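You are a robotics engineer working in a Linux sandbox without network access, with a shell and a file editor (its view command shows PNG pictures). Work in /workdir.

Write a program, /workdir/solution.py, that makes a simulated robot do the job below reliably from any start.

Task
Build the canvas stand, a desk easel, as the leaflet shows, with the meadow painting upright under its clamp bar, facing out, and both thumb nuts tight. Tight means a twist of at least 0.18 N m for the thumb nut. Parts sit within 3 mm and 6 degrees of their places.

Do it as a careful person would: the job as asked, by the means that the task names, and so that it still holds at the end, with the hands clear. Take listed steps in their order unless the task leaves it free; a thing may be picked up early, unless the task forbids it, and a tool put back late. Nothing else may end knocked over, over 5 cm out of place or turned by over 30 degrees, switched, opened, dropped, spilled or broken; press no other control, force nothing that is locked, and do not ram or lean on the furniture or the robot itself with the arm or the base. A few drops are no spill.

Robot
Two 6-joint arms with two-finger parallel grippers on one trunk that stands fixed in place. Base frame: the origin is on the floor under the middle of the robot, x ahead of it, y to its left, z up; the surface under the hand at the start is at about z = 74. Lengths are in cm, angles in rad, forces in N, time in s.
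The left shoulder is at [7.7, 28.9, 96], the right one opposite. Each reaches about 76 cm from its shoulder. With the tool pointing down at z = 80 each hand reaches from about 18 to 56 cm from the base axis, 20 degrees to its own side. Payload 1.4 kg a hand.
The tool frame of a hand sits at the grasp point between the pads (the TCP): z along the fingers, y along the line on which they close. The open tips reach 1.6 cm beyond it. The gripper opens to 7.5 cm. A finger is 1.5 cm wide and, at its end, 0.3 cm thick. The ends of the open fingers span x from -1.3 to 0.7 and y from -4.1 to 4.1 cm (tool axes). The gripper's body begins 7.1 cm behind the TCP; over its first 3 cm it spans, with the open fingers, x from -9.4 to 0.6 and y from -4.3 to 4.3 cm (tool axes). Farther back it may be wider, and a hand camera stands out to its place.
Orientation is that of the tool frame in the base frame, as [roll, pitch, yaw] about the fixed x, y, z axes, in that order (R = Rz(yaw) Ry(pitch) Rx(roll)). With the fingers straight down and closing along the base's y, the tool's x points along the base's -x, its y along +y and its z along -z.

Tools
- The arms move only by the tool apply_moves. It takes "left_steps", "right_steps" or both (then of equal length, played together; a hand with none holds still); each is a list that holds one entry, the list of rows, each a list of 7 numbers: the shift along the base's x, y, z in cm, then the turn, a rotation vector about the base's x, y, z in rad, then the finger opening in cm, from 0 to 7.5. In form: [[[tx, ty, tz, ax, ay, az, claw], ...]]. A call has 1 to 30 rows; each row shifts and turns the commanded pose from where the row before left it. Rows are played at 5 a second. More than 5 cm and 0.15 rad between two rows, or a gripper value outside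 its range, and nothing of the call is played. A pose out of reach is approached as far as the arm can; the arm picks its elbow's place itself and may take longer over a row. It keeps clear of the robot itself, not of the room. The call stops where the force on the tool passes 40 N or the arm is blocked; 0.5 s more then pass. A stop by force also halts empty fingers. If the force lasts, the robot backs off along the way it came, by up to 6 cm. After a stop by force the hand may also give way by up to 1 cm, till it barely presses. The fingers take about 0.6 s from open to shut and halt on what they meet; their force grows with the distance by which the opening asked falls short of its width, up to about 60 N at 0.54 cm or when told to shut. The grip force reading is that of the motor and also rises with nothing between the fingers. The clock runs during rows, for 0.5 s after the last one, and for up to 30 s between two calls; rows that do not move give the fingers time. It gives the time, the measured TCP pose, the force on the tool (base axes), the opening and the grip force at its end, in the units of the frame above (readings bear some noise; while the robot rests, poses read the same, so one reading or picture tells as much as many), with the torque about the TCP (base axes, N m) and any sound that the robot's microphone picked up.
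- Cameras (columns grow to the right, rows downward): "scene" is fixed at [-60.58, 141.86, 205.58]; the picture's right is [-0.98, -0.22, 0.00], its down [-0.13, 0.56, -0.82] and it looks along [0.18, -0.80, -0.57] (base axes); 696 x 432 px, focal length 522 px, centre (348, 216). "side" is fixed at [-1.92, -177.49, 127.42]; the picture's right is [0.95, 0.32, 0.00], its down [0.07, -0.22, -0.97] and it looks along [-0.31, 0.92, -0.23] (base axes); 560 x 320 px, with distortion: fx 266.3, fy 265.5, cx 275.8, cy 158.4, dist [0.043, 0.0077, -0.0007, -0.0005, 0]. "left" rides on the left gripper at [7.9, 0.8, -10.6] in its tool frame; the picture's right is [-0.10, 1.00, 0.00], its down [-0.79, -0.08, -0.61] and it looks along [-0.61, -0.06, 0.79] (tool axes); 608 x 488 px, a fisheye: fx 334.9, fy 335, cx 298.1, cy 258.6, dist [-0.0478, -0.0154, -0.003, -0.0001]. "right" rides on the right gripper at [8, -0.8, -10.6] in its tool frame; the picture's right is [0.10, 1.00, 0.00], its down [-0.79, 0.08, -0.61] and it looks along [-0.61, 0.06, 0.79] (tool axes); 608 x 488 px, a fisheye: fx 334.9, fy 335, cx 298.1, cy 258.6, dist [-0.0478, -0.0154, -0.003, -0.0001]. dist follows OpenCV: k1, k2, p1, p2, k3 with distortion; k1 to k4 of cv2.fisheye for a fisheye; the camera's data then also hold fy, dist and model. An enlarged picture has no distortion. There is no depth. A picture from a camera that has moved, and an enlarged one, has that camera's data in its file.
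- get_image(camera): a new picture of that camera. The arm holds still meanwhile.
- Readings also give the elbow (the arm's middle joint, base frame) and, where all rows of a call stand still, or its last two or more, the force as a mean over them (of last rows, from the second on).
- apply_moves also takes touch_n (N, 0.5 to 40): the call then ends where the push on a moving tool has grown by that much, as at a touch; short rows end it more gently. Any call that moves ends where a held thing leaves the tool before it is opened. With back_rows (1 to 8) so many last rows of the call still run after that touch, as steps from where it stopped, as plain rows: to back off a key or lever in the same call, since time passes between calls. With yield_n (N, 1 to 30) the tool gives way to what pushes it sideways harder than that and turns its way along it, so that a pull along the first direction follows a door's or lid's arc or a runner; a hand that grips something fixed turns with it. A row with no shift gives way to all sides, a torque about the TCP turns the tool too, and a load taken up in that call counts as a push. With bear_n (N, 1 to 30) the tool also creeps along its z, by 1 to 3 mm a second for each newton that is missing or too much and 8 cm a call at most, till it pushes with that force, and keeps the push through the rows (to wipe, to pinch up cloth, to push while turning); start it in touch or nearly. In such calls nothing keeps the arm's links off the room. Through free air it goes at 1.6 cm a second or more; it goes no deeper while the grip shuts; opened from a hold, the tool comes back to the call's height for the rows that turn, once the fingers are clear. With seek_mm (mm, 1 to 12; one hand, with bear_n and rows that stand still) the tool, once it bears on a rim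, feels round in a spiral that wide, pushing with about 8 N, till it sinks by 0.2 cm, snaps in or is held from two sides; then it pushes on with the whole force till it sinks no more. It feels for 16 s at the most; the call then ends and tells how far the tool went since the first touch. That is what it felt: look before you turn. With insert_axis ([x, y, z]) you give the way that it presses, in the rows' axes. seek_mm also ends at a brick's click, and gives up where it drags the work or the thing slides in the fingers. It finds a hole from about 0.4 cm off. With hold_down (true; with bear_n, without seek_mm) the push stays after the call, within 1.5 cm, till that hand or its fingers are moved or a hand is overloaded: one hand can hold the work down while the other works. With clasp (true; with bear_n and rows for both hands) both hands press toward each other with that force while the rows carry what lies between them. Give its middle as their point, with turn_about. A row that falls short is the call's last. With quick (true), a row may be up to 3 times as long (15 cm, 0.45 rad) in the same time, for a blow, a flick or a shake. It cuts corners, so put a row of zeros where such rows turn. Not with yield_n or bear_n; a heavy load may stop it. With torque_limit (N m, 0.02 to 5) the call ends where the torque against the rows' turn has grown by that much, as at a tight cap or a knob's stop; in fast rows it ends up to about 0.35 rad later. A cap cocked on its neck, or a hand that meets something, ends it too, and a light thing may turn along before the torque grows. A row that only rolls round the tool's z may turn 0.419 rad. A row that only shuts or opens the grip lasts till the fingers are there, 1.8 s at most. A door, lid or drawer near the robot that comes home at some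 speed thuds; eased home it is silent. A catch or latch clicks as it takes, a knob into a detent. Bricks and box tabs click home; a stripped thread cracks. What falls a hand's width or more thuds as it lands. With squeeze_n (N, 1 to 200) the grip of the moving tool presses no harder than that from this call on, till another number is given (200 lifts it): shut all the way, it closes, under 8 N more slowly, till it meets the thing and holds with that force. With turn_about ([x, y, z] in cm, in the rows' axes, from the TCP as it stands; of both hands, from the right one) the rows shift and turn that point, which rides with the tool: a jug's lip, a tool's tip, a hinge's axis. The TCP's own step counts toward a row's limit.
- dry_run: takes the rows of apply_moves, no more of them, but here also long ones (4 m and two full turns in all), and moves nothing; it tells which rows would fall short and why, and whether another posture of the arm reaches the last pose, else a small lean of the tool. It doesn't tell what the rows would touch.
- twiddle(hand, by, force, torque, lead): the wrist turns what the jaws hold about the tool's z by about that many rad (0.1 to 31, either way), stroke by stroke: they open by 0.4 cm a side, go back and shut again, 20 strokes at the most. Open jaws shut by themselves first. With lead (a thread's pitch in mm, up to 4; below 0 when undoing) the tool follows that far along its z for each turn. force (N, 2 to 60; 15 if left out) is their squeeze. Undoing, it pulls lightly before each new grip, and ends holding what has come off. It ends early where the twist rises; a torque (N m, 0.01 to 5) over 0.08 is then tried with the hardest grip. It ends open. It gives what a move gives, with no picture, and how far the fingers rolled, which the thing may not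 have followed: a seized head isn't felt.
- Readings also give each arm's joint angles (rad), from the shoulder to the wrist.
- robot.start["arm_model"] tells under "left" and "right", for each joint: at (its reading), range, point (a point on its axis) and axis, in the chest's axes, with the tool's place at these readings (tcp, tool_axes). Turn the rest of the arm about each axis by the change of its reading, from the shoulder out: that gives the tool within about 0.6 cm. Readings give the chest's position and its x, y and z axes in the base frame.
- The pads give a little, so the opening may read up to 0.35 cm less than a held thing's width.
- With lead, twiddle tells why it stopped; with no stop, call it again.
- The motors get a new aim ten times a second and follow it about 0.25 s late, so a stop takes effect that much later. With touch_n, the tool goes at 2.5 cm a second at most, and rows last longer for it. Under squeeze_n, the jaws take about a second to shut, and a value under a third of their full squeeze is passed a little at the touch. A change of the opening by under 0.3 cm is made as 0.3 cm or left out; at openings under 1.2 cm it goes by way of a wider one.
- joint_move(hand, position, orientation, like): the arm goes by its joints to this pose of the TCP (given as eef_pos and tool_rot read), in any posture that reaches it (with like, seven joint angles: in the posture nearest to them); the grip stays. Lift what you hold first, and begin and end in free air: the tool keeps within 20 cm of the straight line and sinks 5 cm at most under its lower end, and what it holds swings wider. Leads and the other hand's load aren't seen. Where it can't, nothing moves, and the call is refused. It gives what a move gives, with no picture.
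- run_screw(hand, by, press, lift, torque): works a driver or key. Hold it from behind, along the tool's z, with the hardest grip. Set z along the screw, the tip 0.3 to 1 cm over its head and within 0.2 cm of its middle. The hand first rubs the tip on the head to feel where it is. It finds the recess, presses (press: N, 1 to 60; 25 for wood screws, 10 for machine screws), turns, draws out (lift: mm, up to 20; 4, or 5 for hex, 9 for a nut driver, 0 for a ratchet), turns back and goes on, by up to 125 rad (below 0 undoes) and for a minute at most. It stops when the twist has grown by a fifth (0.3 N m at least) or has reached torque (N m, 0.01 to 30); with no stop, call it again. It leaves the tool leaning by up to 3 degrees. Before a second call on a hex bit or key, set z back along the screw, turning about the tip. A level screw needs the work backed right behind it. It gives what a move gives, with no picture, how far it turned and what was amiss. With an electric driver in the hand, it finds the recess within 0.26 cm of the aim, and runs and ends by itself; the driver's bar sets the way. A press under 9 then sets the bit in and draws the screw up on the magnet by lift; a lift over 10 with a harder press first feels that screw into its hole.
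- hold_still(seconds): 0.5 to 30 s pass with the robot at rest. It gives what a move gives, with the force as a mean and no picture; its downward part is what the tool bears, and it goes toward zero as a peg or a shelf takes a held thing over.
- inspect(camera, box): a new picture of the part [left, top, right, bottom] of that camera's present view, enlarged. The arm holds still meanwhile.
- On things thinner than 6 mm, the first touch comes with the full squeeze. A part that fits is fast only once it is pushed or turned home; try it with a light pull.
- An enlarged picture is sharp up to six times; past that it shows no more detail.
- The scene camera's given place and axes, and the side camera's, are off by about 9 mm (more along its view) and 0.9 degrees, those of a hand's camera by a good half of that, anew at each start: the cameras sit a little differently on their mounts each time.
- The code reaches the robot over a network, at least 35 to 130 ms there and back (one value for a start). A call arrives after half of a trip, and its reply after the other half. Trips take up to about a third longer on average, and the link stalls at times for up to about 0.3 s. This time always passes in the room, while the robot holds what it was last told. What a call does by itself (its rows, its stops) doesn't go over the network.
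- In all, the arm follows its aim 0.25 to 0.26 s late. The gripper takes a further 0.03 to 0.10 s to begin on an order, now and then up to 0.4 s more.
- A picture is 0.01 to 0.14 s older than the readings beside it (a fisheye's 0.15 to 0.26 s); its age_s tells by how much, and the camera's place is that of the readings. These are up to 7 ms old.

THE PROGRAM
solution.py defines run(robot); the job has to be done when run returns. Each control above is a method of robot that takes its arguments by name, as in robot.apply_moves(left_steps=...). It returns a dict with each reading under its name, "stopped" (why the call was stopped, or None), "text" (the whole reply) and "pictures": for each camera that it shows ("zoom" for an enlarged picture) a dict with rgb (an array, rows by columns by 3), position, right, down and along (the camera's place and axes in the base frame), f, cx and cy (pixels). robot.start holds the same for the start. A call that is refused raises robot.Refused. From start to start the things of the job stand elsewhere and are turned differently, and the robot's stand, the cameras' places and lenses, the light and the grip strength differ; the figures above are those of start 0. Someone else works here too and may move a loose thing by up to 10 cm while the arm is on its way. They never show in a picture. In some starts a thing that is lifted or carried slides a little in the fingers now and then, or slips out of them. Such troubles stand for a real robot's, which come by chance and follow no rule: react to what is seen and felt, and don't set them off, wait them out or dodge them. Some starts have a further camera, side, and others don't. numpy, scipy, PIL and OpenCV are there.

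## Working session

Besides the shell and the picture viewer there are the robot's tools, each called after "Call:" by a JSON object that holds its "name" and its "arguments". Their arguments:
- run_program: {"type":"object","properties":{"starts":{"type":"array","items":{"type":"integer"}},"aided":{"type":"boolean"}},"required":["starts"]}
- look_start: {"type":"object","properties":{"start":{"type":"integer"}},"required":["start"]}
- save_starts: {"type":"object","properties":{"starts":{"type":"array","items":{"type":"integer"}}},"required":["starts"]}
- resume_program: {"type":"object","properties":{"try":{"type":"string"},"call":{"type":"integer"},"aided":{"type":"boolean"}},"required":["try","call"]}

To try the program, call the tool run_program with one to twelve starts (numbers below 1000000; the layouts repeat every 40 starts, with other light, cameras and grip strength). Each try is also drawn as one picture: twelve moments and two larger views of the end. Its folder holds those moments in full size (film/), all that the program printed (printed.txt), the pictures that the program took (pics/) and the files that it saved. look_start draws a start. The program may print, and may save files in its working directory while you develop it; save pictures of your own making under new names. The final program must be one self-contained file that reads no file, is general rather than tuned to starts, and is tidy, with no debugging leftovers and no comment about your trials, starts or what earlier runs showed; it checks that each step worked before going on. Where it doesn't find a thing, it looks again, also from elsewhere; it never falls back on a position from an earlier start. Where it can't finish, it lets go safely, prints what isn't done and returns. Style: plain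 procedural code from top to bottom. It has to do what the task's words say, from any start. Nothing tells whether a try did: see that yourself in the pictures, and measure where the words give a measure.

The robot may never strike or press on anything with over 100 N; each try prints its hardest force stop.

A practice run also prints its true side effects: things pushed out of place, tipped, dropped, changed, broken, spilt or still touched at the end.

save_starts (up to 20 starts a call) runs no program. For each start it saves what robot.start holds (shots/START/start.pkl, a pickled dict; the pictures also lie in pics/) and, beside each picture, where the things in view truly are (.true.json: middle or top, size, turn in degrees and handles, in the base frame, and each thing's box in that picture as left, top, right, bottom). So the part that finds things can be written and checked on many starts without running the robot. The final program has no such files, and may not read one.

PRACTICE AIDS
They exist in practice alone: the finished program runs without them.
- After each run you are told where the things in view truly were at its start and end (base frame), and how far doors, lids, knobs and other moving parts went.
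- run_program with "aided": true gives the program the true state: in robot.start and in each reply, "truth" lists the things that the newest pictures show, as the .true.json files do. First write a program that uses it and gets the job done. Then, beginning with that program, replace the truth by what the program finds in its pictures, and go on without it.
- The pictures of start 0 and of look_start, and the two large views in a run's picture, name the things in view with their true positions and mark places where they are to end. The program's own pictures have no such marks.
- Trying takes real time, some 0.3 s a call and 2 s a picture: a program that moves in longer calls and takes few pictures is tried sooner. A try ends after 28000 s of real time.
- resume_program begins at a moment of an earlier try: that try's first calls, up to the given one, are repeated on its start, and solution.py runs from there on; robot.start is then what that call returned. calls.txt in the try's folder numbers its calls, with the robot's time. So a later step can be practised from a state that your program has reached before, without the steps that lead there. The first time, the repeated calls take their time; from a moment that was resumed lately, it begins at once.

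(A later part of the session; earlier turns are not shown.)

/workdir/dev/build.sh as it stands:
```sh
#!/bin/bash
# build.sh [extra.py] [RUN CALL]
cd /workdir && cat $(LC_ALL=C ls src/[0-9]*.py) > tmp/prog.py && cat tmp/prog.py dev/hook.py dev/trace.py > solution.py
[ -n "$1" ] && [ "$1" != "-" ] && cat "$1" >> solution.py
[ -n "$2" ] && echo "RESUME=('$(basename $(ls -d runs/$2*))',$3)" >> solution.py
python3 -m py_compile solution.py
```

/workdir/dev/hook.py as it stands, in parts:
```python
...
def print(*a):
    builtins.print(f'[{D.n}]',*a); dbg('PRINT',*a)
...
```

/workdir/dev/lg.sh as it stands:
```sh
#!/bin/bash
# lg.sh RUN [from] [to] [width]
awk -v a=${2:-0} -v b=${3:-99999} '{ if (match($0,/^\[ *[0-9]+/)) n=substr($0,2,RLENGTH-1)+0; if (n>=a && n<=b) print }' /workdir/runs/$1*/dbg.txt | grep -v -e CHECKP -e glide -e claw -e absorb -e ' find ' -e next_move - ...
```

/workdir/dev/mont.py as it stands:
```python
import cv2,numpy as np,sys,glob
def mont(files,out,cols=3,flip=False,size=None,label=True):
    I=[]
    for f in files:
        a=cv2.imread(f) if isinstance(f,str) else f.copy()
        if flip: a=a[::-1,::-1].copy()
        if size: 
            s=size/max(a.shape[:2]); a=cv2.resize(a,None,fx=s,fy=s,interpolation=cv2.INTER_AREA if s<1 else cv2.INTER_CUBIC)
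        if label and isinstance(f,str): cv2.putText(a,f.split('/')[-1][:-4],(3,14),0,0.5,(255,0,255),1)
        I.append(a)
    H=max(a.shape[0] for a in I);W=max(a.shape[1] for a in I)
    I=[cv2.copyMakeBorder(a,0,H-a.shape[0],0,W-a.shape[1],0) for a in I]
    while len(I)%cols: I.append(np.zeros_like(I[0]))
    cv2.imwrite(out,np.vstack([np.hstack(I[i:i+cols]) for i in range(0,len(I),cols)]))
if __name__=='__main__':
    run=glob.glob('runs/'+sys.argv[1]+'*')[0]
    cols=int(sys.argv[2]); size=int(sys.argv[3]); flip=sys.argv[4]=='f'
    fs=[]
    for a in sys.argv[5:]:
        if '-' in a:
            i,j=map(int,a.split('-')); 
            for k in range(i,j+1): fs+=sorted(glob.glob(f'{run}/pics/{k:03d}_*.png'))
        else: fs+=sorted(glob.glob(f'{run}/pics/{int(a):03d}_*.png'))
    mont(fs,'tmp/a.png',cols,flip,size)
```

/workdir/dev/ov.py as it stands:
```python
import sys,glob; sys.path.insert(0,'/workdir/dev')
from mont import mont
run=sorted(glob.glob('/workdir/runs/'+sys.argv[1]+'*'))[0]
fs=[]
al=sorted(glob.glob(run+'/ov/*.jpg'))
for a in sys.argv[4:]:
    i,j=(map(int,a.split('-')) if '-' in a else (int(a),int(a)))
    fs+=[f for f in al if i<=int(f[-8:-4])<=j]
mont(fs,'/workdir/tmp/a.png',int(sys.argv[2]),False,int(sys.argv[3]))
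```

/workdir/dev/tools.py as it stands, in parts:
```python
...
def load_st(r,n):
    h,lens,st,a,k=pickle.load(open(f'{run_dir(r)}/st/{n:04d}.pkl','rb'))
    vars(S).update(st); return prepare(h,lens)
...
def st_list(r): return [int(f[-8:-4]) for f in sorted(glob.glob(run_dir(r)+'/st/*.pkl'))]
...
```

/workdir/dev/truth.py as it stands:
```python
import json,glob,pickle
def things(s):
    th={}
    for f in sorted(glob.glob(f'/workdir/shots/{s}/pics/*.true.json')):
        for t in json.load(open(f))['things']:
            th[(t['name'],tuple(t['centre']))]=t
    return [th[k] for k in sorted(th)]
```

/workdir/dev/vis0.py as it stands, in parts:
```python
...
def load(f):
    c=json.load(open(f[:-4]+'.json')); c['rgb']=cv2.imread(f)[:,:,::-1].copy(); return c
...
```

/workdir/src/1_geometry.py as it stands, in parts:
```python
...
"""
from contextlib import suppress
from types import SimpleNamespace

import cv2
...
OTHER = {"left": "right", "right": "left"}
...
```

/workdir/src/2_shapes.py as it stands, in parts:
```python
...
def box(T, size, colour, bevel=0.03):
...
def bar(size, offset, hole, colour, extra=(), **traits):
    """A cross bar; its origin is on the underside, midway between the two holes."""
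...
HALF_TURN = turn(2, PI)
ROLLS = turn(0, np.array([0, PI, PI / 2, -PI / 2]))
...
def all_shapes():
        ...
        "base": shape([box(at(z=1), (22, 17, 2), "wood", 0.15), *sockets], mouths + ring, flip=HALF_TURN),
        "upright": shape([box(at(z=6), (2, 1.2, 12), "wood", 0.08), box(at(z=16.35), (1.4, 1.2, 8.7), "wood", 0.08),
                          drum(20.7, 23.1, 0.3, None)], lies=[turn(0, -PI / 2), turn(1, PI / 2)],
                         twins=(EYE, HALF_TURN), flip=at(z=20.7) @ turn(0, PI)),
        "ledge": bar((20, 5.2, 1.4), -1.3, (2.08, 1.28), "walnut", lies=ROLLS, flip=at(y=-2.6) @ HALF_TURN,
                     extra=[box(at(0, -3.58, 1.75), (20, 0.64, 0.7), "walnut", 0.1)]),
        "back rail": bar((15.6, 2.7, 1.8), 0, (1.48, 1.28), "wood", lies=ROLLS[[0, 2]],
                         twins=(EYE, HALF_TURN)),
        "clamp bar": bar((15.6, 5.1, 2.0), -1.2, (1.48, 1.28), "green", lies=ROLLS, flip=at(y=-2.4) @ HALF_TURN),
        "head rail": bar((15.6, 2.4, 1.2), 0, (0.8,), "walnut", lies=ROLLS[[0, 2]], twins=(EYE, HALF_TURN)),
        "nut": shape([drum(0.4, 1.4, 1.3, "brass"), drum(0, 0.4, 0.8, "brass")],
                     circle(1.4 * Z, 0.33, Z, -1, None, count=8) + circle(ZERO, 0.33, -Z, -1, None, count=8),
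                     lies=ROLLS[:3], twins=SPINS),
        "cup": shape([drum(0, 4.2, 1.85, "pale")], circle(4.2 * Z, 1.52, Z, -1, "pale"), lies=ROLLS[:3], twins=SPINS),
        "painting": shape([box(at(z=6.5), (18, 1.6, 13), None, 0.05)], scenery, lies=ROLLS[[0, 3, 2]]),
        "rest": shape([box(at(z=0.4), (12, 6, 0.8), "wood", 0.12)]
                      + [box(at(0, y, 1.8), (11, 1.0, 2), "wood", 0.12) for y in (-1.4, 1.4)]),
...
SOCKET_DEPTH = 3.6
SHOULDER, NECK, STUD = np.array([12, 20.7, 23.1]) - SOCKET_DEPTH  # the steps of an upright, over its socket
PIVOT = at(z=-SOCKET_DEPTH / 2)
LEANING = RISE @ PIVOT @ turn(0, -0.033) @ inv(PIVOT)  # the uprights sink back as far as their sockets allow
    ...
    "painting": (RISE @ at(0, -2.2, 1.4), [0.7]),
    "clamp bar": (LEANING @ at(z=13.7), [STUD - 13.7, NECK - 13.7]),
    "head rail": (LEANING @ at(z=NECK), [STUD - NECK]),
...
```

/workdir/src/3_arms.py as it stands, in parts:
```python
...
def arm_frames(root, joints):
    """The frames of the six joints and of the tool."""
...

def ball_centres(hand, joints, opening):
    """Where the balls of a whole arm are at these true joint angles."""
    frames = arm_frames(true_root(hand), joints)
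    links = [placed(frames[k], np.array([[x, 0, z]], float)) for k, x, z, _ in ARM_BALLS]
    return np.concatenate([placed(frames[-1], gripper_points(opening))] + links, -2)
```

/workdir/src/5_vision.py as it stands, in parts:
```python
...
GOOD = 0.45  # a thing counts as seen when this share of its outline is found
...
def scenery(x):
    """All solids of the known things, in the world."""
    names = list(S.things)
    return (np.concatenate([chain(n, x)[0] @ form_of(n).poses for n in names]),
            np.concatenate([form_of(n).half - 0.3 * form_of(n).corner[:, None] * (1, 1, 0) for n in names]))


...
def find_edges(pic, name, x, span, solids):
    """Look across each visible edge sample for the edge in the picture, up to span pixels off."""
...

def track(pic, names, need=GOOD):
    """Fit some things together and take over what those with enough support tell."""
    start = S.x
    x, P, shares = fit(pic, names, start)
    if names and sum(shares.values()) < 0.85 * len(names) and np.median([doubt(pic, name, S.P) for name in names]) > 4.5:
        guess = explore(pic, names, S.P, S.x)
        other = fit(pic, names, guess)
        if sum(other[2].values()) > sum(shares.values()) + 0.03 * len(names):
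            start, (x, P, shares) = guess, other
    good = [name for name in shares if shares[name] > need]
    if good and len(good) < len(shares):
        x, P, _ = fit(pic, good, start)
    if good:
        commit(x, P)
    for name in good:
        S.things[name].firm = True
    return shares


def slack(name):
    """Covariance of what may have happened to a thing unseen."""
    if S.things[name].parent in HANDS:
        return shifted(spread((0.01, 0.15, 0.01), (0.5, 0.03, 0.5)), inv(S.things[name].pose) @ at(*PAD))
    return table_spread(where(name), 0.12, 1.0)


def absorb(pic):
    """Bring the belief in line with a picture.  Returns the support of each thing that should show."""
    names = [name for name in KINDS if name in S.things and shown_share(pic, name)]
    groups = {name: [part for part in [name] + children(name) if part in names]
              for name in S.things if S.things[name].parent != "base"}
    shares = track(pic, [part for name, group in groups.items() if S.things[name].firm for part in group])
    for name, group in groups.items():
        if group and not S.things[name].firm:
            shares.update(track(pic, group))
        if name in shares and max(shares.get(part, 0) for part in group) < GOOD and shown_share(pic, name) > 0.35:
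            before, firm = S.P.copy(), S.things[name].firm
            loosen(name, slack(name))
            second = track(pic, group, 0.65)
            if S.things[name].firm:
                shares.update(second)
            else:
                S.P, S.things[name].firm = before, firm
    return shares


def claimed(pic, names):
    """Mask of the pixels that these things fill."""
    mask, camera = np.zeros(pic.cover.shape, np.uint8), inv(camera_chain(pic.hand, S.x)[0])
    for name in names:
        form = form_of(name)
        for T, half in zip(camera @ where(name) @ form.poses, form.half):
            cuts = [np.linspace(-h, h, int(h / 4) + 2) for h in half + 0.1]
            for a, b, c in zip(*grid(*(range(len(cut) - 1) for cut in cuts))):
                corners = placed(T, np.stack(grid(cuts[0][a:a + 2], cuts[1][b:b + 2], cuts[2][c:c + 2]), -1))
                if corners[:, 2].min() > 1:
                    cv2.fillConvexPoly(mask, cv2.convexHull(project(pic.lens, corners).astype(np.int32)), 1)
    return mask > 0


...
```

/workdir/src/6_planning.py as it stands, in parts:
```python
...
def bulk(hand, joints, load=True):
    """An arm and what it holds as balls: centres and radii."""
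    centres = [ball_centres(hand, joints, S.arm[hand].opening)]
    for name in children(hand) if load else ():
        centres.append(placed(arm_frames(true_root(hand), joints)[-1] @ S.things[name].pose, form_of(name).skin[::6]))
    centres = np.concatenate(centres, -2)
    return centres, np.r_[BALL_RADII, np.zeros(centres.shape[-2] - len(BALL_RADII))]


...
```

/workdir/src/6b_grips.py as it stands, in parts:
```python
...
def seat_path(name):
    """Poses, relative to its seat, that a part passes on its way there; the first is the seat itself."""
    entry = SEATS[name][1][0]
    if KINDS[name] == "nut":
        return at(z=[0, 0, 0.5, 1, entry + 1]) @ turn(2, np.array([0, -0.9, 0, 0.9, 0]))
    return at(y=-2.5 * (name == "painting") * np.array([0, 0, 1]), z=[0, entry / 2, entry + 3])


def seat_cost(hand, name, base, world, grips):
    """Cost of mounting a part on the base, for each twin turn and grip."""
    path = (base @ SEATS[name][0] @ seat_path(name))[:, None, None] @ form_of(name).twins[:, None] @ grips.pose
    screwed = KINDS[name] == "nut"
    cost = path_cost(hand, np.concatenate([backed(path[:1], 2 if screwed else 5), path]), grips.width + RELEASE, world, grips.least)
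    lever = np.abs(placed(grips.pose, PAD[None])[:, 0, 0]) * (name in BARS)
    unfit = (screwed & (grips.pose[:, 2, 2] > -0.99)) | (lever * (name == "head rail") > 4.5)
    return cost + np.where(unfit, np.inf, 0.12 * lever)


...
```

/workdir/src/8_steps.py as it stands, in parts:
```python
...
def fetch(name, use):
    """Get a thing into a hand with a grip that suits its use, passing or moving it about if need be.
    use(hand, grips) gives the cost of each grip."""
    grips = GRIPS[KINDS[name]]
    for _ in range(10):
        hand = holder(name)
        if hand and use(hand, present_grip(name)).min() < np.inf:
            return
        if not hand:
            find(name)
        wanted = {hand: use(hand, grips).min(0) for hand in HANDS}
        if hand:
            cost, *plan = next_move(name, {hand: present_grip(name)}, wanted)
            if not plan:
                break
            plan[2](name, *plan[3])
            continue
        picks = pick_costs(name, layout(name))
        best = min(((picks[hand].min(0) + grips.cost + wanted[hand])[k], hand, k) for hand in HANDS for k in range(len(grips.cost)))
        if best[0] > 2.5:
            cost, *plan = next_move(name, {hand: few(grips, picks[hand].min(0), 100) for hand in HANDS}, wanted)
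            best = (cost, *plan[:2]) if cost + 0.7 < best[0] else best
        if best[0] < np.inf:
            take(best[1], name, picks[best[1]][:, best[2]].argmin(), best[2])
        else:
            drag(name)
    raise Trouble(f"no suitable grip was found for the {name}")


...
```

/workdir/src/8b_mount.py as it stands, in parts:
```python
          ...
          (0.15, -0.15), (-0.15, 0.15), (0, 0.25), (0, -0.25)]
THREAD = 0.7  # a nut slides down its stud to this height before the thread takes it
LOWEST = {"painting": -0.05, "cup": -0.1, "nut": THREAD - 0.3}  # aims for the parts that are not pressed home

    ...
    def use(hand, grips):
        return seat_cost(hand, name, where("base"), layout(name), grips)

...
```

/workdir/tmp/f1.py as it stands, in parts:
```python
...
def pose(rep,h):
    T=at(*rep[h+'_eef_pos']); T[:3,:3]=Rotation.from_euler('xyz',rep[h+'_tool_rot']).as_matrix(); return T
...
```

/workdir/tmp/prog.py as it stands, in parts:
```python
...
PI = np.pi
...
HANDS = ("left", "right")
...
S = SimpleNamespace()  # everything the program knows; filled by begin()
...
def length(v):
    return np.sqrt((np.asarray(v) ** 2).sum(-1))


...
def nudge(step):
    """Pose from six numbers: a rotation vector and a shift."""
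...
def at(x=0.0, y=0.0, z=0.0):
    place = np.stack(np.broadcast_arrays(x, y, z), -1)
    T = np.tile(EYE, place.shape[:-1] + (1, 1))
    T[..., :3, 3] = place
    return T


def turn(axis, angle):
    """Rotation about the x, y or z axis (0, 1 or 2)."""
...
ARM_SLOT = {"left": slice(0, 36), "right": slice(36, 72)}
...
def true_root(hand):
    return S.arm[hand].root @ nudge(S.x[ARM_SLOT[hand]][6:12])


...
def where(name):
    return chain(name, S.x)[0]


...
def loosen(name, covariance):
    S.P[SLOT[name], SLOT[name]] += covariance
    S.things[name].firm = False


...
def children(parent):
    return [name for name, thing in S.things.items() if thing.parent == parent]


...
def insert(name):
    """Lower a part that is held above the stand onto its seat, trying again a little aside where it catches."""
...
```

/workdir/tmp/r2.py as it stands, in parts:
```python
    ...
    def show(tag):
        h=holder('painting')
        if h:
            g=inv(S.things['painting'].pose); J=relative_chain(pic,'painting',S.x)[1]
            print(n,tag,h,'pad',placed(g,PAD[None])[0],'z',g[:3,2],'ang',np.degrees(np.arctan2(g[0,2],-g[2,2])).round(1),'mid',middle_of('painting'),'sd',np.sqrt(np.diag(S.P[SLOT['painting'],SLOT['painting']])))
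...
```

```bash
cd /workdir; bash dev/lg.sh 023_start15 570 712 170 | grep -v -e '> view' -e '< view' | head -90; python3 dev/ov.py 023_start15 4 450 570-612
```

```text
[ 570  947.2] < mount painting  195.6s
[ 570  947.2] > mount clamp bar
[ 570  947.2] > take right clamp bar 344
[ 585  978.7] < post_watcher clamp bar True 5.5s
[ 589  982.2]    line_up [-0.16  0.2   6.6  -0.16  0.23  6.48]
[ 590  984.3]    line_up [0.01 0.26 6.46 0.01 0.32 6.43]
[ 591  985.2]    line_up [ 0.   -0.08  6.65  0.   -0.07  6.68]
[ 592  986.2]    line_up [-0.02  0.09  6.04 -0.02  0.11  6.02]
[ 593  987.4]    sink 5.63 lag 0.33 push -0.1 [ 0.12 -0.03  5.94  0.12 -0.02  5.98] [1.2, 3.0, 0.9]
[ 594  988.5]    sink 5.23 lag 0.08 push -0.4 [0.04 0.1  5.32 0.04 0.11 5.3 ] [3.3, 3.0, 1.0]
[ 595  989.7]    sink 4.83 lag 0.1 push 0.1 [ 0.05  0.01  4.94  0.05 -0.    4.92] [3.7, 2.4, 1.6]
[ 596  990.8]    sink 3.75 lag 0.03 push -1.1 [ 0.06  0.02  3.81  0.06 -0.    3.76] [3.4, 4.1, 0.3]
[ 597  992.0]    sink 3.35 lag 0.01 push -0.6 [-0.02 -0.05  3.38 -0.02 -0.09  3.33] [3.4, 4.4, 0.8]
[ 598  993.1]    sink 2.95 lag 0.01 push -0.4 [0.01 0.05 2.98 0.01 0.03 2.95] [3.7, 4.4, 1.1]
[ 599  994.3]    sink 2.55 lag 0.36 push 1.0 [ 0.22 -0.01  2.87  0.22 -0.    2.95] [2.1, 3.2, 2.2]
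[ 600  995.9] STOPPED apply_moves stopped in row 3 (right hand): the force on the tool changed by as much as was asked; the commanded pose now lies on the row's line, as 
[ 603  996.9]    after sink [ 0.59 -0.13  2.79  0.58 -0.24  2.33]
[ 605 1002.0]    sink 2.39 lag 0.4 push 0.1 [ 0.16 -0.06  2.71  0.16 -0.06  2.87] [1.6, 2.0, 3.3]
[ 606 1003.6]    sink 0.35 lag 2.47 push 11.4 [ 0.88 -0.21  2.41  0.85 -0.02  3.23] [-2.1, -3.7, 14.0]
[ 609 1004.8]    after sink [ 0.57 -0.37  2.89  0.52  0.08  3.88]
[ 614 1008.7]    line_up [-0.23  0.06  3.15 -0.25 -0.15  3.79]
[ 615 1012.9]    line_up [ 0.11 -0.01  3.68  0.11 -0.1   3.87]
[ 616 1013.8]    line_up [0.06 0.06 3.78 0.06 0.05 3.86]
[ 617 1015.0]    sink 3.42 lag -0.07 push -0.0 [-0.05  0.14  3.4  -0.05  0.18  3.3 ] [-3.3, -3.9, -1.8]
[ 618 1016.1]    sink 3.02 lag -0.0 push 1.1 [-0.06  0.2   3.09 -0.06  0.28  2.95] [0.4, -0.2, 0.1]
[ 619 1017.3]    sink 2.62 lag 0.13 push 2.4 [0.24 0.16 2.75 0.24 0.27 2.76] [1.8, 1.8, 1.7]
[ 620 1018.9]    sink 0.35 lag 1.15 push 9.5 [ 0.49 -0.12  1.36  0.49 -0.06  1.63] [0.4, -1.8, 8.7]
[ 623 1019.9]    after sink [ 0.41 -0.15  1.69  0.34 -0.05  2.95]
[ 628 1025.0]    line_up [-0.18 -0.04  4.12 -0.18 -0.1   4.03]
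[ 629 1027.7]    line_up [-0.09  0.12  3.89 -0.09  0.1   3.76]
[ 630 1028.7]    line_up [-0.18  0.01  3.52 -0.18 -0.01  3.39]
[ 631 1029.6]    line_up [0.04 0.13 3.47 0.04 0.16 3.46]
[ 632 1030.6]    line_up [-0.01  0.03  3.41 -0.01  0.05  3.39]
[ 633 1032.0]    sink 3.0 lag 0.08 push 1.0 [ 0.05 -0.05  3.08  0.05 -0.05  3.08] [4.7, 5.0, 0.7]
[ 634 1033.2]    sink 2.6 lag 0.38 push 2.7 [ 0.22 -0.15  2.93  0.22 -0.16  3.04] [3.3, 4.0, 2.2]
[ 635 1034.8] STOPPED apply_moves stopped in row 4 (right hand): the force on the tool changed by as much as was asked; the commanded pose now lies on the row's line, as 
[ 638 1035.9]    after sink [ 0.56 -0.06  2.98  0.55 -0.01  3.62]
[ 643 1039.9]    line_up [-0.19 -0.19  4.05 -0.19 -0.2   3.94]
[ 644 1042.8]    line_up [-0.21  0.13  3.69 -0.22  0.15  3.49]
[ 645 1043.9]    line_up [0.06 0.14 3.4  0.06 0.17 3.34]
[ 646 1044.9]    line_up [-0.09  0.    3.43 -0.09  0.01  3.4 ]
[ 647 1046.3]    sink 3.02 lag 0.29 push -0.6 [ 0.11 -0.04  3.31  0.11 -0.03  3.31] [1.9, 2.1, -0.1]
[ 648 1047.4]    sink 2.62 lag 0.43 push 0.9 [ 0.31 -0.06  3.01  0.31 -0.03  3.09] [3.0, 2.7, 1.6]
[ 649 1049.1] STOPPED apply_moves stopped in row 4 (right hand): the force on the tool changed by as much as was asked; the commanded pose now lies on the row's line, as 
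[ 652 1050.1]    after sink [ 0.59 -0.03  2.98  0.57 -0.02  3.55]
[ 657 1054.0]    line_up [-0.07 -0.21  4.13 -0.07 -0.27  4.03]
[ 658 1056.9]    line_up [-0.1   0.18  3.59 -0.11  0.23  3.39]
[ 659 1058.0]    line_up [-0.07  0.05  3.55 -0.07  0.07  3.47]
[ 660 1060.4]    sink 3.11 lag 0.07 push 0.3 [-0.17  0.    3.21 -0.17  0.01  3.17] [3.1, 2.9, 0.8]
[ 661 1061.5]    sink 2.71 lag 0.16 push 2.2 [ 0.01 -0.    2.84  0.01 -0.    2.91] [3.6, 4.6, 2.9]
[ 662 1062.7]    sink 2.31 lag 0.53 push 2.4 [ 0.17 -0.03  2.74  0.17 -0.02  2.94] [2.4, 3.1, 2.8]
[ 663 1064.3]    sink 0.35 lag 1.3 push 7.6 [ 0.28 -0.09  1.47  0.27 -0.08  1.83] [3.4, 2.0, 8.3]
[ 666 1065.3]    after sink [ 0.34 -0.22  1.71  0.27 -0.12  3.03]
[ 667 1069.8] < mount clamp bar TROUBLE the right hand cannot reach there
[ 667 1069.8] PRINT Setback: the right hand cannot reach there.
[ 667 1069.8] > mount clamp bar
[ 667 1069.8] > hand_over clamp bar
[ 687 1110.7] < post_watcher clamp bar True 7.4s
[ 691 1112.4]    line_up [0.   0.22 6.85 0.   0.24 6.86]
[ 692 1114.5]    line_up [ 0.04 -0.04  6.61  0.04 -0.06  6.62]
[ 693 1115.4]    line_up [ 0.03 -0.04  6.17  0.03 -0.04  6.19]
[ 694 1116.6]    sink 5.78 lag 0.12 push 0.7 [0.03 0.05 5.88 0.03 0.05 5.91] [2.4, 0.6, 0.9]
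[ 695 1117.8]    sink 5.38 lag 0.17 push 0.8 [-0.01 -0.03  5.56 -0.01 -0.03  5.54] [0.2, -0.4, 0.5]
[ 696 1118.9]    sink 4.98 lag 0.16 push 1.2 [-0.06 -0.08  5.15 -0.06 -0.1   5.13] [-0.3, -0.2, 0.8]
[ 697 1120.2]    sink 3.75 lag 0.26 push 1.4 [-0.01 -0.19  4.02 -0.01 -0.19  4.  ] [-0.2, -0.4, 1.0]
[ 698 1121.3]    sink 3.35 lag 0.13 push 1.1 [-0.07 -0.13  3.49 -0.07 -0.15  3.47] [-0.4, 0.4, 0.7]
[ 699 1122.5]    sink 2.95 lag 0.09 push 1.6 [-0.05 -0.12  3.05 -0.05 -0.13  3.03] [0.3, 0.2, 1.4]
[ 700 1123.6]    sink 2.55 lag 0.08 push 1.0 [ 0.02 -0.05  2.64  0.02 -0.03  2.62] [-0.2, -0.6, 0.6]
[ 701 1125.3]    sink 0.35 lag 0.14 push 1.3 [-0.05 -0.06  0.5  -0.05 -0.07  0.47] [-0.8, 1.0, 0.8]
[ 702 1126.4]    sink -0.05 lag 0.13 push 0.7 [ 0.04 -0.06  0.09  0.04 -0.05  0.07] [-1.3, -0.2, 0.1]
[ 703 1127.6]    sink -0.45 lag 0.46 push 8.8 [ 0.01 -0.3   0.03  0.01 -0.29 -0.01] [0.4, 2.7, 8.7]
[ 706 1128.5]    after sink [ 0.14 -0.42 -0.01  0.14 -0.38  0.08]
[ 709 1133.1] < mount clamp bar  79.8s
[ 709 1133.1] > mount head rail
[ 709 1133.1] > take right head rail
```

View /workdir/tmp/a.png

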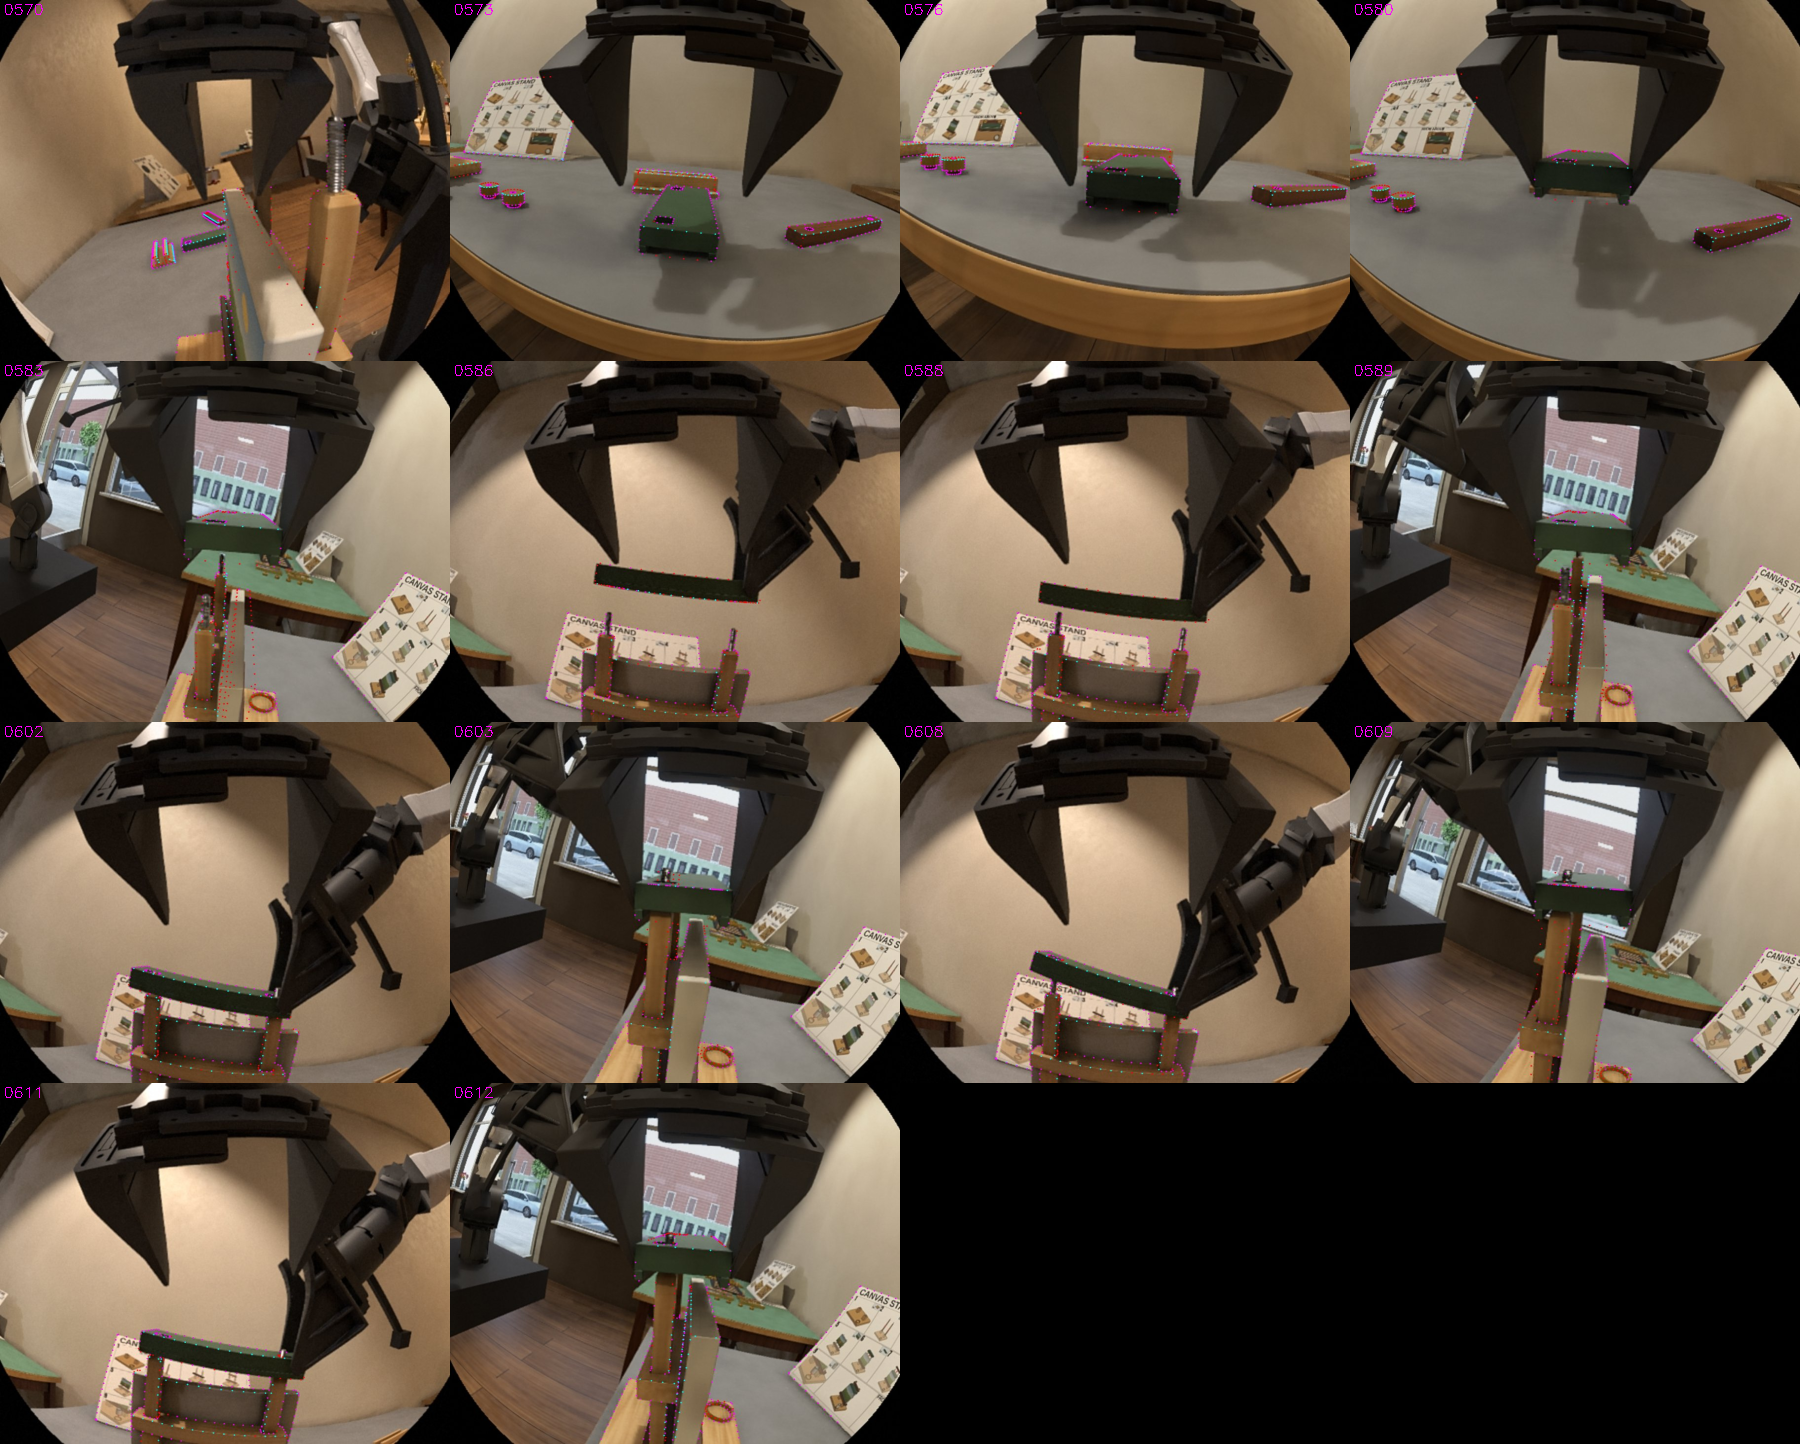

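```bash
cd /workdir; cat dev/tools.py | head -60; cat > tmp/z1.py <<'E'
import sys; sys.path.insert(0,'/workdir/dev')
from tools import *
import pickle,cv2,numpy as np
ims=[]
for n,c in ((580,(304,255)),(576,(304,245)),(603,(300,240))):
    hand,lens,st,a,k=pickle.load(open(f'/workdir/runs/023_start15/st/{n:04d}.pkl','rb'))
    im=lens['rgb'][::-1,::-1,::-1].astype(np.float32)
    im=255*(im/255)**0.55
    ims.append(cv2.resize(im[c[1]-70:c[1]+70,c[0]-90:c[0]+110],None,fx=3,fy=3,interpolation=cv2.INTER_CUBIC))
cv2.imwrite('/workdir/tmp/a.png',np.hstack(ims))
E
python3 tmp/z1.py
```

```text
import sys,pickle,time,os
sys.path.insert(0,'/workdir/tmp'); sys.path.insert(0,'/workdir/dev')
import prog as G
from prog import *
from truth import things
from mont import mont
np.set_printoptions(precision=3,suppress=True,linewidth=200)
TN={'easel base':'base','easel upright':'upright','easel ledge':'ledge','back rail':'back rail','clamp bar':'clamp bar','head rail':'head rail','thumb nut':'nut','small brush cup':'cup','poppy meadow painting':'painting','canvas rest':'rest','leaflet':'leaflet'}
def true_pose(t):
    k=TN[t['name']]; f=SHAPES[k]; c=t['centre']; R=turn(2,np.radians(t['yaw']))
    if k=='leaflet': return at(c[0],c[1],74)@R
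    if k=='painting': return at(c[0],c[1],74.8)@R
    if k=='upright': return at(c[0],c[1],74.6)@R@turn(0,-PI/2)@at(z=-11.55)
    return at(c[0],c[1],0)@R@f.lies[0]
def truth_poses(s):
    out={}
    for t in things(s):
        k=TN[t['name']]; n=k if k in KINDS else (k+' 1' if k+' 1' not in out else k+' 2')
        out[n]=true_pose(t)
    return out
def load_start(s):
    return SimpleNamespace(start=pickle.load(open(f'/workdir/shots/{s}/start.pkl','rb')))
def overlay(pic,names=None,scale=1,x=None,flip=True):
    x=S.x if x is None else x
    im=cv2.resize(pic.lens['rgb'][:,:,::-1],None,fx=scale,fy=scale,interpolation=cv2.INTER_CUBIC)
    sol=scenery(x) if S.things else None
    for n in (names or list(S.things)):
        e=find_edges(pic,n,x,2,sol)
        if e is None: continue
        u=project(pic.lens,placed(relative_chain(pic,n,x)[0],e.points))
        good=(np.abs(e.offset)<1.3)*e.weight*np.clip(e.agree/0.15,0,1)/np.where(e.rim,1,.4)
        for p,g,r in zip((u+.5)*scale-.5,good,e.rim):
            cv2.circle(im,(int(p[0]*16),int(p[1]*16)),int(13*scale**.5),((255,0,255) if r else (255,255,0)) if g>.5 else (0,0,255),-1,cv2.LINE_AA,4)
    return im[::-1,::-1].copy() if flip else im
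import glob
def run_dir(r): return sorted(glob.glob('/workdir/runs/'+r+'*'))[0]
def load_st(r,n):
    h,lens,st,a,k=pickle.load(open(f'{run_dir(r)}/st/{n:04d}.pkl','rb'))
    vars(S).update(st); return prepare(h,lens)
def load_ck(r,n):
    vars(S).update(pickle.load(open(f'{run_dir(r)}/ck_{n}.pkl','rb')))
    S.robot=SimpleNamespace(start=pickle.load(open(f'{run_dir(r)}/start.pkl','rb')))
def st_list(r): return [int(f[-8:-4]) for f in sorted(glob.glob(run_dir(r)+'/st/*.pkl'))]
def fmt(sh): return ' '.join(f'{n}={v:.2f}' for n,v in sh.items())
def plan_view(title='',k=5):
    im=np.full((int(95*k),int(130*k),3),235,np.uint8)
    px=lambda p:np.stack([(65-p[...,1])*k,(95-p[...,0])*k],-1).astype(np.int32)
    for h in (30,-30):
        for r in (50,60,70): cv2.circle(im,tuple(px(np.array([6,h])).tolist()),r*k,(200,200,200),1)
    cv2.rectangle(im,tuple(px(np.array([17,43])).tolist()),tuple(px(np.array([0,-43])).tolist()),(80,80,80),-1)
    if getattr(S,'site',None) is not None: cv2.polylines(im,[cv2.convexHull(px(placed(S.site,form_of('base').skin)))],True,(0,0,255),1)
    for n in S.things:
        f=form_of(n); c={'leaflet':(255,255,255),'clamp bar':(60,140,60),'ledge':(40,60,120),'head rail':(40,60,120),'painting':(200,150,50),'cup':(180,180,180),'nut':(0,190,220)}.get(KINDS[n],(110,170,210))
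        for T,h in zip(where(n)@f.poses,f.half):
            hull=cv2.convexHull(px(placed(T,np.stack(grid(*[(-a,a) for a in h]),-1)))); cv2.fillConvexPoly(im,hull,c); cv2.polylines(im,[hull],True,(0,0,0),1)
    cv2.putText(im,str(title),(5,20),0,0.7,(0,0,0),2); return im[ WARN:0@0.564] global loadsave.cpp:1063 imwrite_ Unsupported depth image for selected encoder is fallbacked to CV_8U.
```

View /workdir/tmp/a.png

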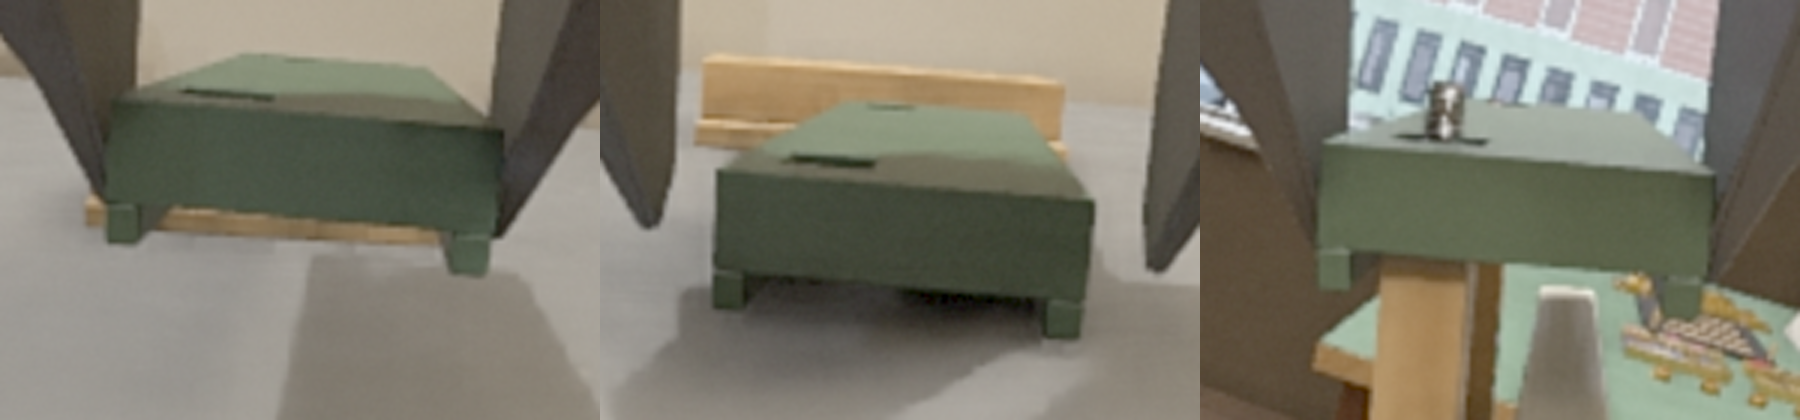

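```bash
cd /workdir; cp -r src tmp/src_v23; python3 - <<'E'
import re
def sub(f,a,b,n=1):
    s=open(f).read(); assert s.count(a)>=1,(f,a); assert n==0 or s.count(a)==n,(f,a,s.count(a)); open(f,'w').write(s.replace(a,b))
f='src/2_shapes.py'
sub(f,'''bar((15.6, 5.1, 2.0), -1.2, (1.48, 1.28), "green", lies=ROLLS, flip=at(y=-2.4) @ HALF_TURN),''',
'''bar((15.6, 5.1, 1.4), -1.2, (1.48, 1.28), "green", lies=ROLLS, flip=at(y=-2.4) @ HALF_TURN,
                         extra=[box(at(0, y, -0.3), (15.6, 0.45, 0.6), "green") for y in (1.12, -3.52)]),''')
sub(f,'''"clamp bar": (LEANING @ at(z=13.7), [STUD - 13.7, NECK - 13.7]),''','''"clamp bar": (LEANING @ at(z=PAINTING_TOP), [STUD - PAINTING_TOP, NECK - PAINTING_TOP]),''')
sub(f,'''PIVOT = at(z=-SOCKET_DEPTH / 2)''','''PAINTING_TOP = 14.3
THREAD = 0.7  # a nut slides down its stud to this height before the thread takes it
PIVOT = at(z=-SOCKET_DEPTH / 2)''')
f='src/3_arms.py'
sub(f,'''def ball_centres(hand, joints, opening):
    """Where the balls of a whole arm are at these true joint angles."""
    frames = arm_frames(true_root(hand), joints)
''','''def true_frames(hand, joints):
    """The frames of an arm at true joint angles, with the errors of its root and its flange."""
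    frames = arm_frames(true_root(hand), joints)
    return frames[:-1] + [frames[-1] @ nudge(S.x[ARM_SLOT[hand]][12:18])]


def ball_centres(hand, joints, opening):
    """Where the balls of a whole arm are at these true joint angles."""
    frames = true_frames(hand, joints)
''')
f='src/6_planning.py'
sub(f,'arm_frames(true_root(hand), joints)[-1]','true_frames(hand, joints)[-1]',2)
f='src/6b_grips.py'
sub(f,'at(z=[0, 0, 0.5, 1, entry + 1])','at(z=[THREAD, THREAD, 1, 1.2, entry + 1])')
sub(f,"return cost + np.where(unfit, np.inf, 0.12 * lever)","return cost + np.where(unfit, np.inf, (0.15 + 0.15 * S.setbacks) * lever)")
f='src/8b_mount.py'
sub(f,'THREAD = 0.7  # a nut slides down its stud to this height before the thread takes it\n','')
f='src/8_steps.py'
sub(f,'''        wanted = {hand: use(hand, grips).min(0) for hand in HANDS}
        if hand:
''','''        wanted = {hand: use(hand, grips).min(0) for hand in HANDS}
        if min(costs.min() for costs in wanted.values()) == np.inf:
            break
        if hand:
''')
E
grep -n "setbacks" src/*.py dev/*.py | head; cat dev/simall.sh; cat dev/sim.py 2>/dev/null | head -80; ls dev
```

```text
src/6b_grips.py:152:    return cost + np.where(unfit, np.inf, (0.15 + 0.15 * S.setbacks) * lever)
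src/8_steps.py:248:    luck = S.random.uniform(0, 0.03 + 0.15 * S.setbacks, len(grips.cost))
src/9_main.py:10:    S.handled, S.site, S.setbacks = set(), None, 0
src/9_main.py:32:    for S.setbacks in range(7):
src/9_main.py:38:    raise Trouble("there were too many setbacks")
export OMP_NUM_THREADS=1 OPENBLAS_NUM_THREADS=1; cd /workdir
L=${@:-$(seq 0 39)}
echo $L | tr ' ' '\n' | xargs -P 2 -n 2 python3 dev/simplan.py > tmp/s0.txt 2>&1; sort -n tmp/s0.txt | sed 's/upright/up/g; s/backrail/back/g; s/headrail/head/g; s/clampbar/clamp/g; s/painting/pt/g'
base.py
build.sh
bundle.py
c1.py
c2.py
f1.py
f2.py
hook.py
kin.py
lg.sh
m1.py
m2.py
m3.py
m4.py
m5.py
m6.py
mont.py
old_probe.py
ov.py
replay.py
simall.sh
simplan.py
t1.py
t2.py
t3.py
t4.py
tools.py
trace.py
truth.py
vis0.py
```

```bash
cd /workdir; python3 - <<'E'
def sub(f,a,b,n=1):
    s=open(f).read(); assert s.count(a)>=1,(f,a); assert n==0 or s.count(a)==n,(f,a,s.count(a)); open(f,'w').write(s.replace(a,b))
f='src/5_vision.py'
s=open(f).read()
i=s.index('def absorb(pic):'); j=s.index('def claimed(')
s=s[:i]+'''def pooled(shares, sizes):
    """The support of several things taken as one."""
    return sum(shares.get(name, 0) * size for name, size in sizes.items()) / sum(sizes.values())


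def regain(pic, name, sizes):
    """Look for a thing, with what it carries, in a wider range round its place; only a clear find is kept."""
    before, laden = deepcopy((S.x, S.P, S.things)), bool(children(name))
    loosen(name, slack(name) * min(1 + laden * (2 - S.things[name].trust), 5) ** 2)
    shares = track(pic, list(sizes))
    if pooled(shares, sizes) > (0.5 if len(sizes) > 2 else 0.65):
        return shares
    S.x, S.P, S.things = before
    return {}


def absorb(pic):
    """Bring the belief in line with a picture.  Returns the support of each thing that should show."""
    due = {name: find_edges(pic, name, S.x, 2, scenery(S.x)) for name in S.things}
    groups = {name: {part: due[part].rim.sum() for part in [name] + children(name) if due[part]}
              for name in S.things if S.things[name].parent != "base"}
    shares = track(pic, [part for name, group in groups.items() if S.things[name].firm for part in group])
    for name, group in groups.items():
        if group and not S.things[name].firm:
            shares.update(track(pic, list(group)))
        if name in shares and S.things[name].parent != OTHER[pic.hand]:
            if pooled(shares, group) < GOOD - 0.08 * (len(group) > 2) and (due[name].shown > 0.35 or sum(group.values()) > 120):
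                shares.update(regain(pic, name, group))
            shares[name] = max(shares.get(name, 0), pooled(shares, group))
    return shares


'''+s[j:]
open(f,'w').write(s)
sub(f,'def track(pic, names, need=GOOD):','def track(pic, names):')
sub(f,'if shares[name] > need]','if shares[name] > GOOD]')
sub('src/1_geometry.py','from contextlib import suppress\n','from contextlib import suppress\nfrom copy import deepcopy\n')
E
bash dev/build.sh; cat > tmp/r1.py <<'E'
import sys; sys.path.insert(0,'/workdir/dev')
from tools import *
run='023_start15'
L=st_list(run)
def fixclamp():
    if 'clamp bar' in S.things: S.things['clamp bar'].pose=S.things['clamp bar'].pose@at(z=.6)
for n in [838,871]+[n for n in L if 875<=n<=1000][::3]:
    pic=load_st(run,n); fixclamp(); T=where('base'); t=time.time()
    sh=absorb(pic)
    print(n,S.things['base'].trust,(where('base')-T)[:2,3],' '.join(f'{k[:4]}={v:.2f}' for k,v in sh.items() if k=='base' or S.things[k].parent=='base'),round(time.time()-t,1))
E
python3 tmp/r1.py
```

```text
838 2 [-0.001  0.   ] base=0.41 ledg=0.00 upri=0.14 back=0.00 0.5
871 0 [-0.     0.003] base=0.23 pain=0.28 ledg=0.29 upri=0.03 back=0.38 upri=0.31 1.2
875 0 [-0.807  0.124] base=0.70 pain=0.81 ledg=0.94 clam=0.55 upri=0.46 back=0.54 head=0.85 upri=0.33 1.5
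884 0 [-0.912  0.154] base=0.75 pain=0.92 ledg=0.89 clam=0.57 upri=0.33 back=0.59 head=0.74 upri=0.12 1.5
893 0 [-0.806  0.148] base=0.69 pain=0.92 ledg=0.86 clam=0.67 upri=0.35 back=0.49 head=0.65 upri=0.08 1.4
902 0 [-0.726  0.168] base=0.74 pain=0.80 ledg=0.90 clam=0.77 upri=0.51 back=0.47 head=0.73 upri=0.35 1.5
911 0 [ 0.001 -0.003] base=0.39 pain=0.50 ledg=0.45 clam=0.43 upri=0.27 back=0.24 head=0.54 upri=0.39 0.4
920 0 [-0.003 -0.004] base=0.40 pain=0.48 ledg=0.54 clam=0.31 upri=0.53 back=0.25 head=0.44 upri=0.53 0.5
929 0 [-0.792  0.189] base=0.68 pain=0.90 ledg=0.88 clam=0.51 upri=0.31 back=0.44 head=0.57 upri=0.10 1.3
938 0 [-0.766  0.203] base=0.69 pain=0.82 ledg=0.91 clam=0.60 upri=0.43 back=0.58 head=0.69 upri=0.29 1.5
947 0 [-0.706  0.167] base=0.71 pain=0.88 ledg=0.84 clam=0.70 upri=0.39 back=0.72 head=0.37 upri=0.06 1.4
957 0 [-0.789  0.122] base=0.71 pain=0.89 ledg=0.81 clam=0.47 upri=0.35 back=0.50 head=0.43 upri=0.26 1.4
966 0 [-0.757  0.188] base=0.69 pain=0.69 ledg=0.83 clam=0.38 upri=0.13 back=0.43 head=0.45 upri=0.04 1.3
975 0 [-0.714  0.179] base=0.65 pain=0.88 ledg=0.92 clam=0.58 upri=0.44 back=0.63 head=0.43 upri=0.21 1.5
984 0 [-0.788  0.217] base=0.71 pain=0.90 ledg=0.84 clam=0.68 upri=0.30 back=0.57 head=0.62 upri=0.32 1.5
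993 0 [ 0.002 -0.002] base=0.40 pain=0.65 ledg=0.44 clam=0.37 upri=0.08 back=0.13 head=0.73 upri=0.60 0.5
```

```bash
cd /workdir; python3 - <<'E'
def sub(f,a,b,n=1):
    s=open(f).read(); assert s.count(a)>=1,(f,a); assert n==0 or s.count(a)==n,(f,a,s.count(a)); open(f,'w').write(s.replace(a,b))
sub('src/5_vision.py','GOOD - 0.08 * (len(group) > 2) and','GOOD and')
sub('src/5_vision.py','(0.5 if len(sizes) > 2 else 0.65)','(0.55 if len(sizes) > 2 else 0.65)')
E
bash dev/build.sh; cat > tmp/r2.py <<'E'
import sys; sys.path.insert(0,'/workdir/dev')
from tools import *
run='023_start15'
L=st_list(run); rg=np.random.default_rng(1)
def fixclamp():
    if 'clamp bar' in S.things: S.things['clamp bar'].pose=S.things['clamp bar'].pose@at(z=.6)
for n in [n for n in L if 875<=n<=1000][::2]:
    pic=load_st(run,n); fixclamp(); absorb(pic); T=where('base'); keep=deepcopy((S.x,S.P,S.things)); out=[]
    for d in (3,6,10):
        S.x,S.P,S.things=deepcopy(keep)
        a=rg.uniform(-PI,PI); S.things['base'].pose=at(d*np.cos(a),d*np.sin(a))@T@turn(2,rg.normal()*.03*d); S.things['base'].trust=-2
        sh=absorb(pic); out.append(f"{d}: {length((where('base')-T)[:2,3]):.1f} {sh.get('base',0):.2f}")
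    print(n,out)
E
python3 tmp/r2.py
```

```text
875 ['3: 0.0 0.70', '6: 0.0 0.70', '10: 0.0 0.71']
881 ['3: 0.0 0.74', '6: 0.0 0.72', '10: 0.0 0.74']
887 ['3: 0.0 0.65', '6: 0.0 0.66', '10: 0.0 0.63']
893 ['3: 0.0 0.71', '6: 0.0 0.69', '10: 10.0 0.11']
899 ['3: 0.0 0.72', '6: 0.0 0.71', '10: 0.0 0.71']
905 ['3: 0.0 0.72', '6: 6.0 0.11', '10: 0.0 0.72']
911 ['3: 0.0 0.76', '6: 0.0 0.76', '10: 0.0 0.75']
917 ['3: 0.0 0.74', '6: 0.0 0.74', '10: 0.0 0.74']
923 ['3: 0.0 0.74', '6: 0.0 0.75', '10: 0.0 0.74']
929 ['3: 0.0 0.68', '6: 0.0 0.66', '10: 0.0 0.68']
935 ['3: 0.8 0.68', '6: 6.0 0.07', '10: 0.8 0.68']
941 ['3: 0.8 0.78', '6: 0.9 0.76', '10: 0.9 0.76']
947 ['3: 0.0 0.71', '6: 0.0 0.71', '10: 10.0 0.09']
954 ['3: 0.0 0.76', '6: 0.0 0.76', '10: 10.0 0.09']
960 ['3: 0.0 0.70', '6: 0.0 0.71', '10: 0.0 0.69']
966 ['3: 3.0 0.10', '6: 6.0 0.08', '10: 10.0 0.06']
972 ['3: 0.0 0.74', '6: 0.0 0.74', '10: 10.0 0.07']
978 ['3: 0.0 0.73', '6: 0.0 0.76', '10: 10.0 0.08']
984 ['3: 0.0 0.72', '6: 0.0 0.72', '10: 10.0 0.09']
990 ['3: 0.0 0.75', '6: 0.0 0.78', '10: 0.0 0.74']
996 ['3: 0.0 0.72', '6: 0.0 0.71', '10: 10.0 0.06']
```

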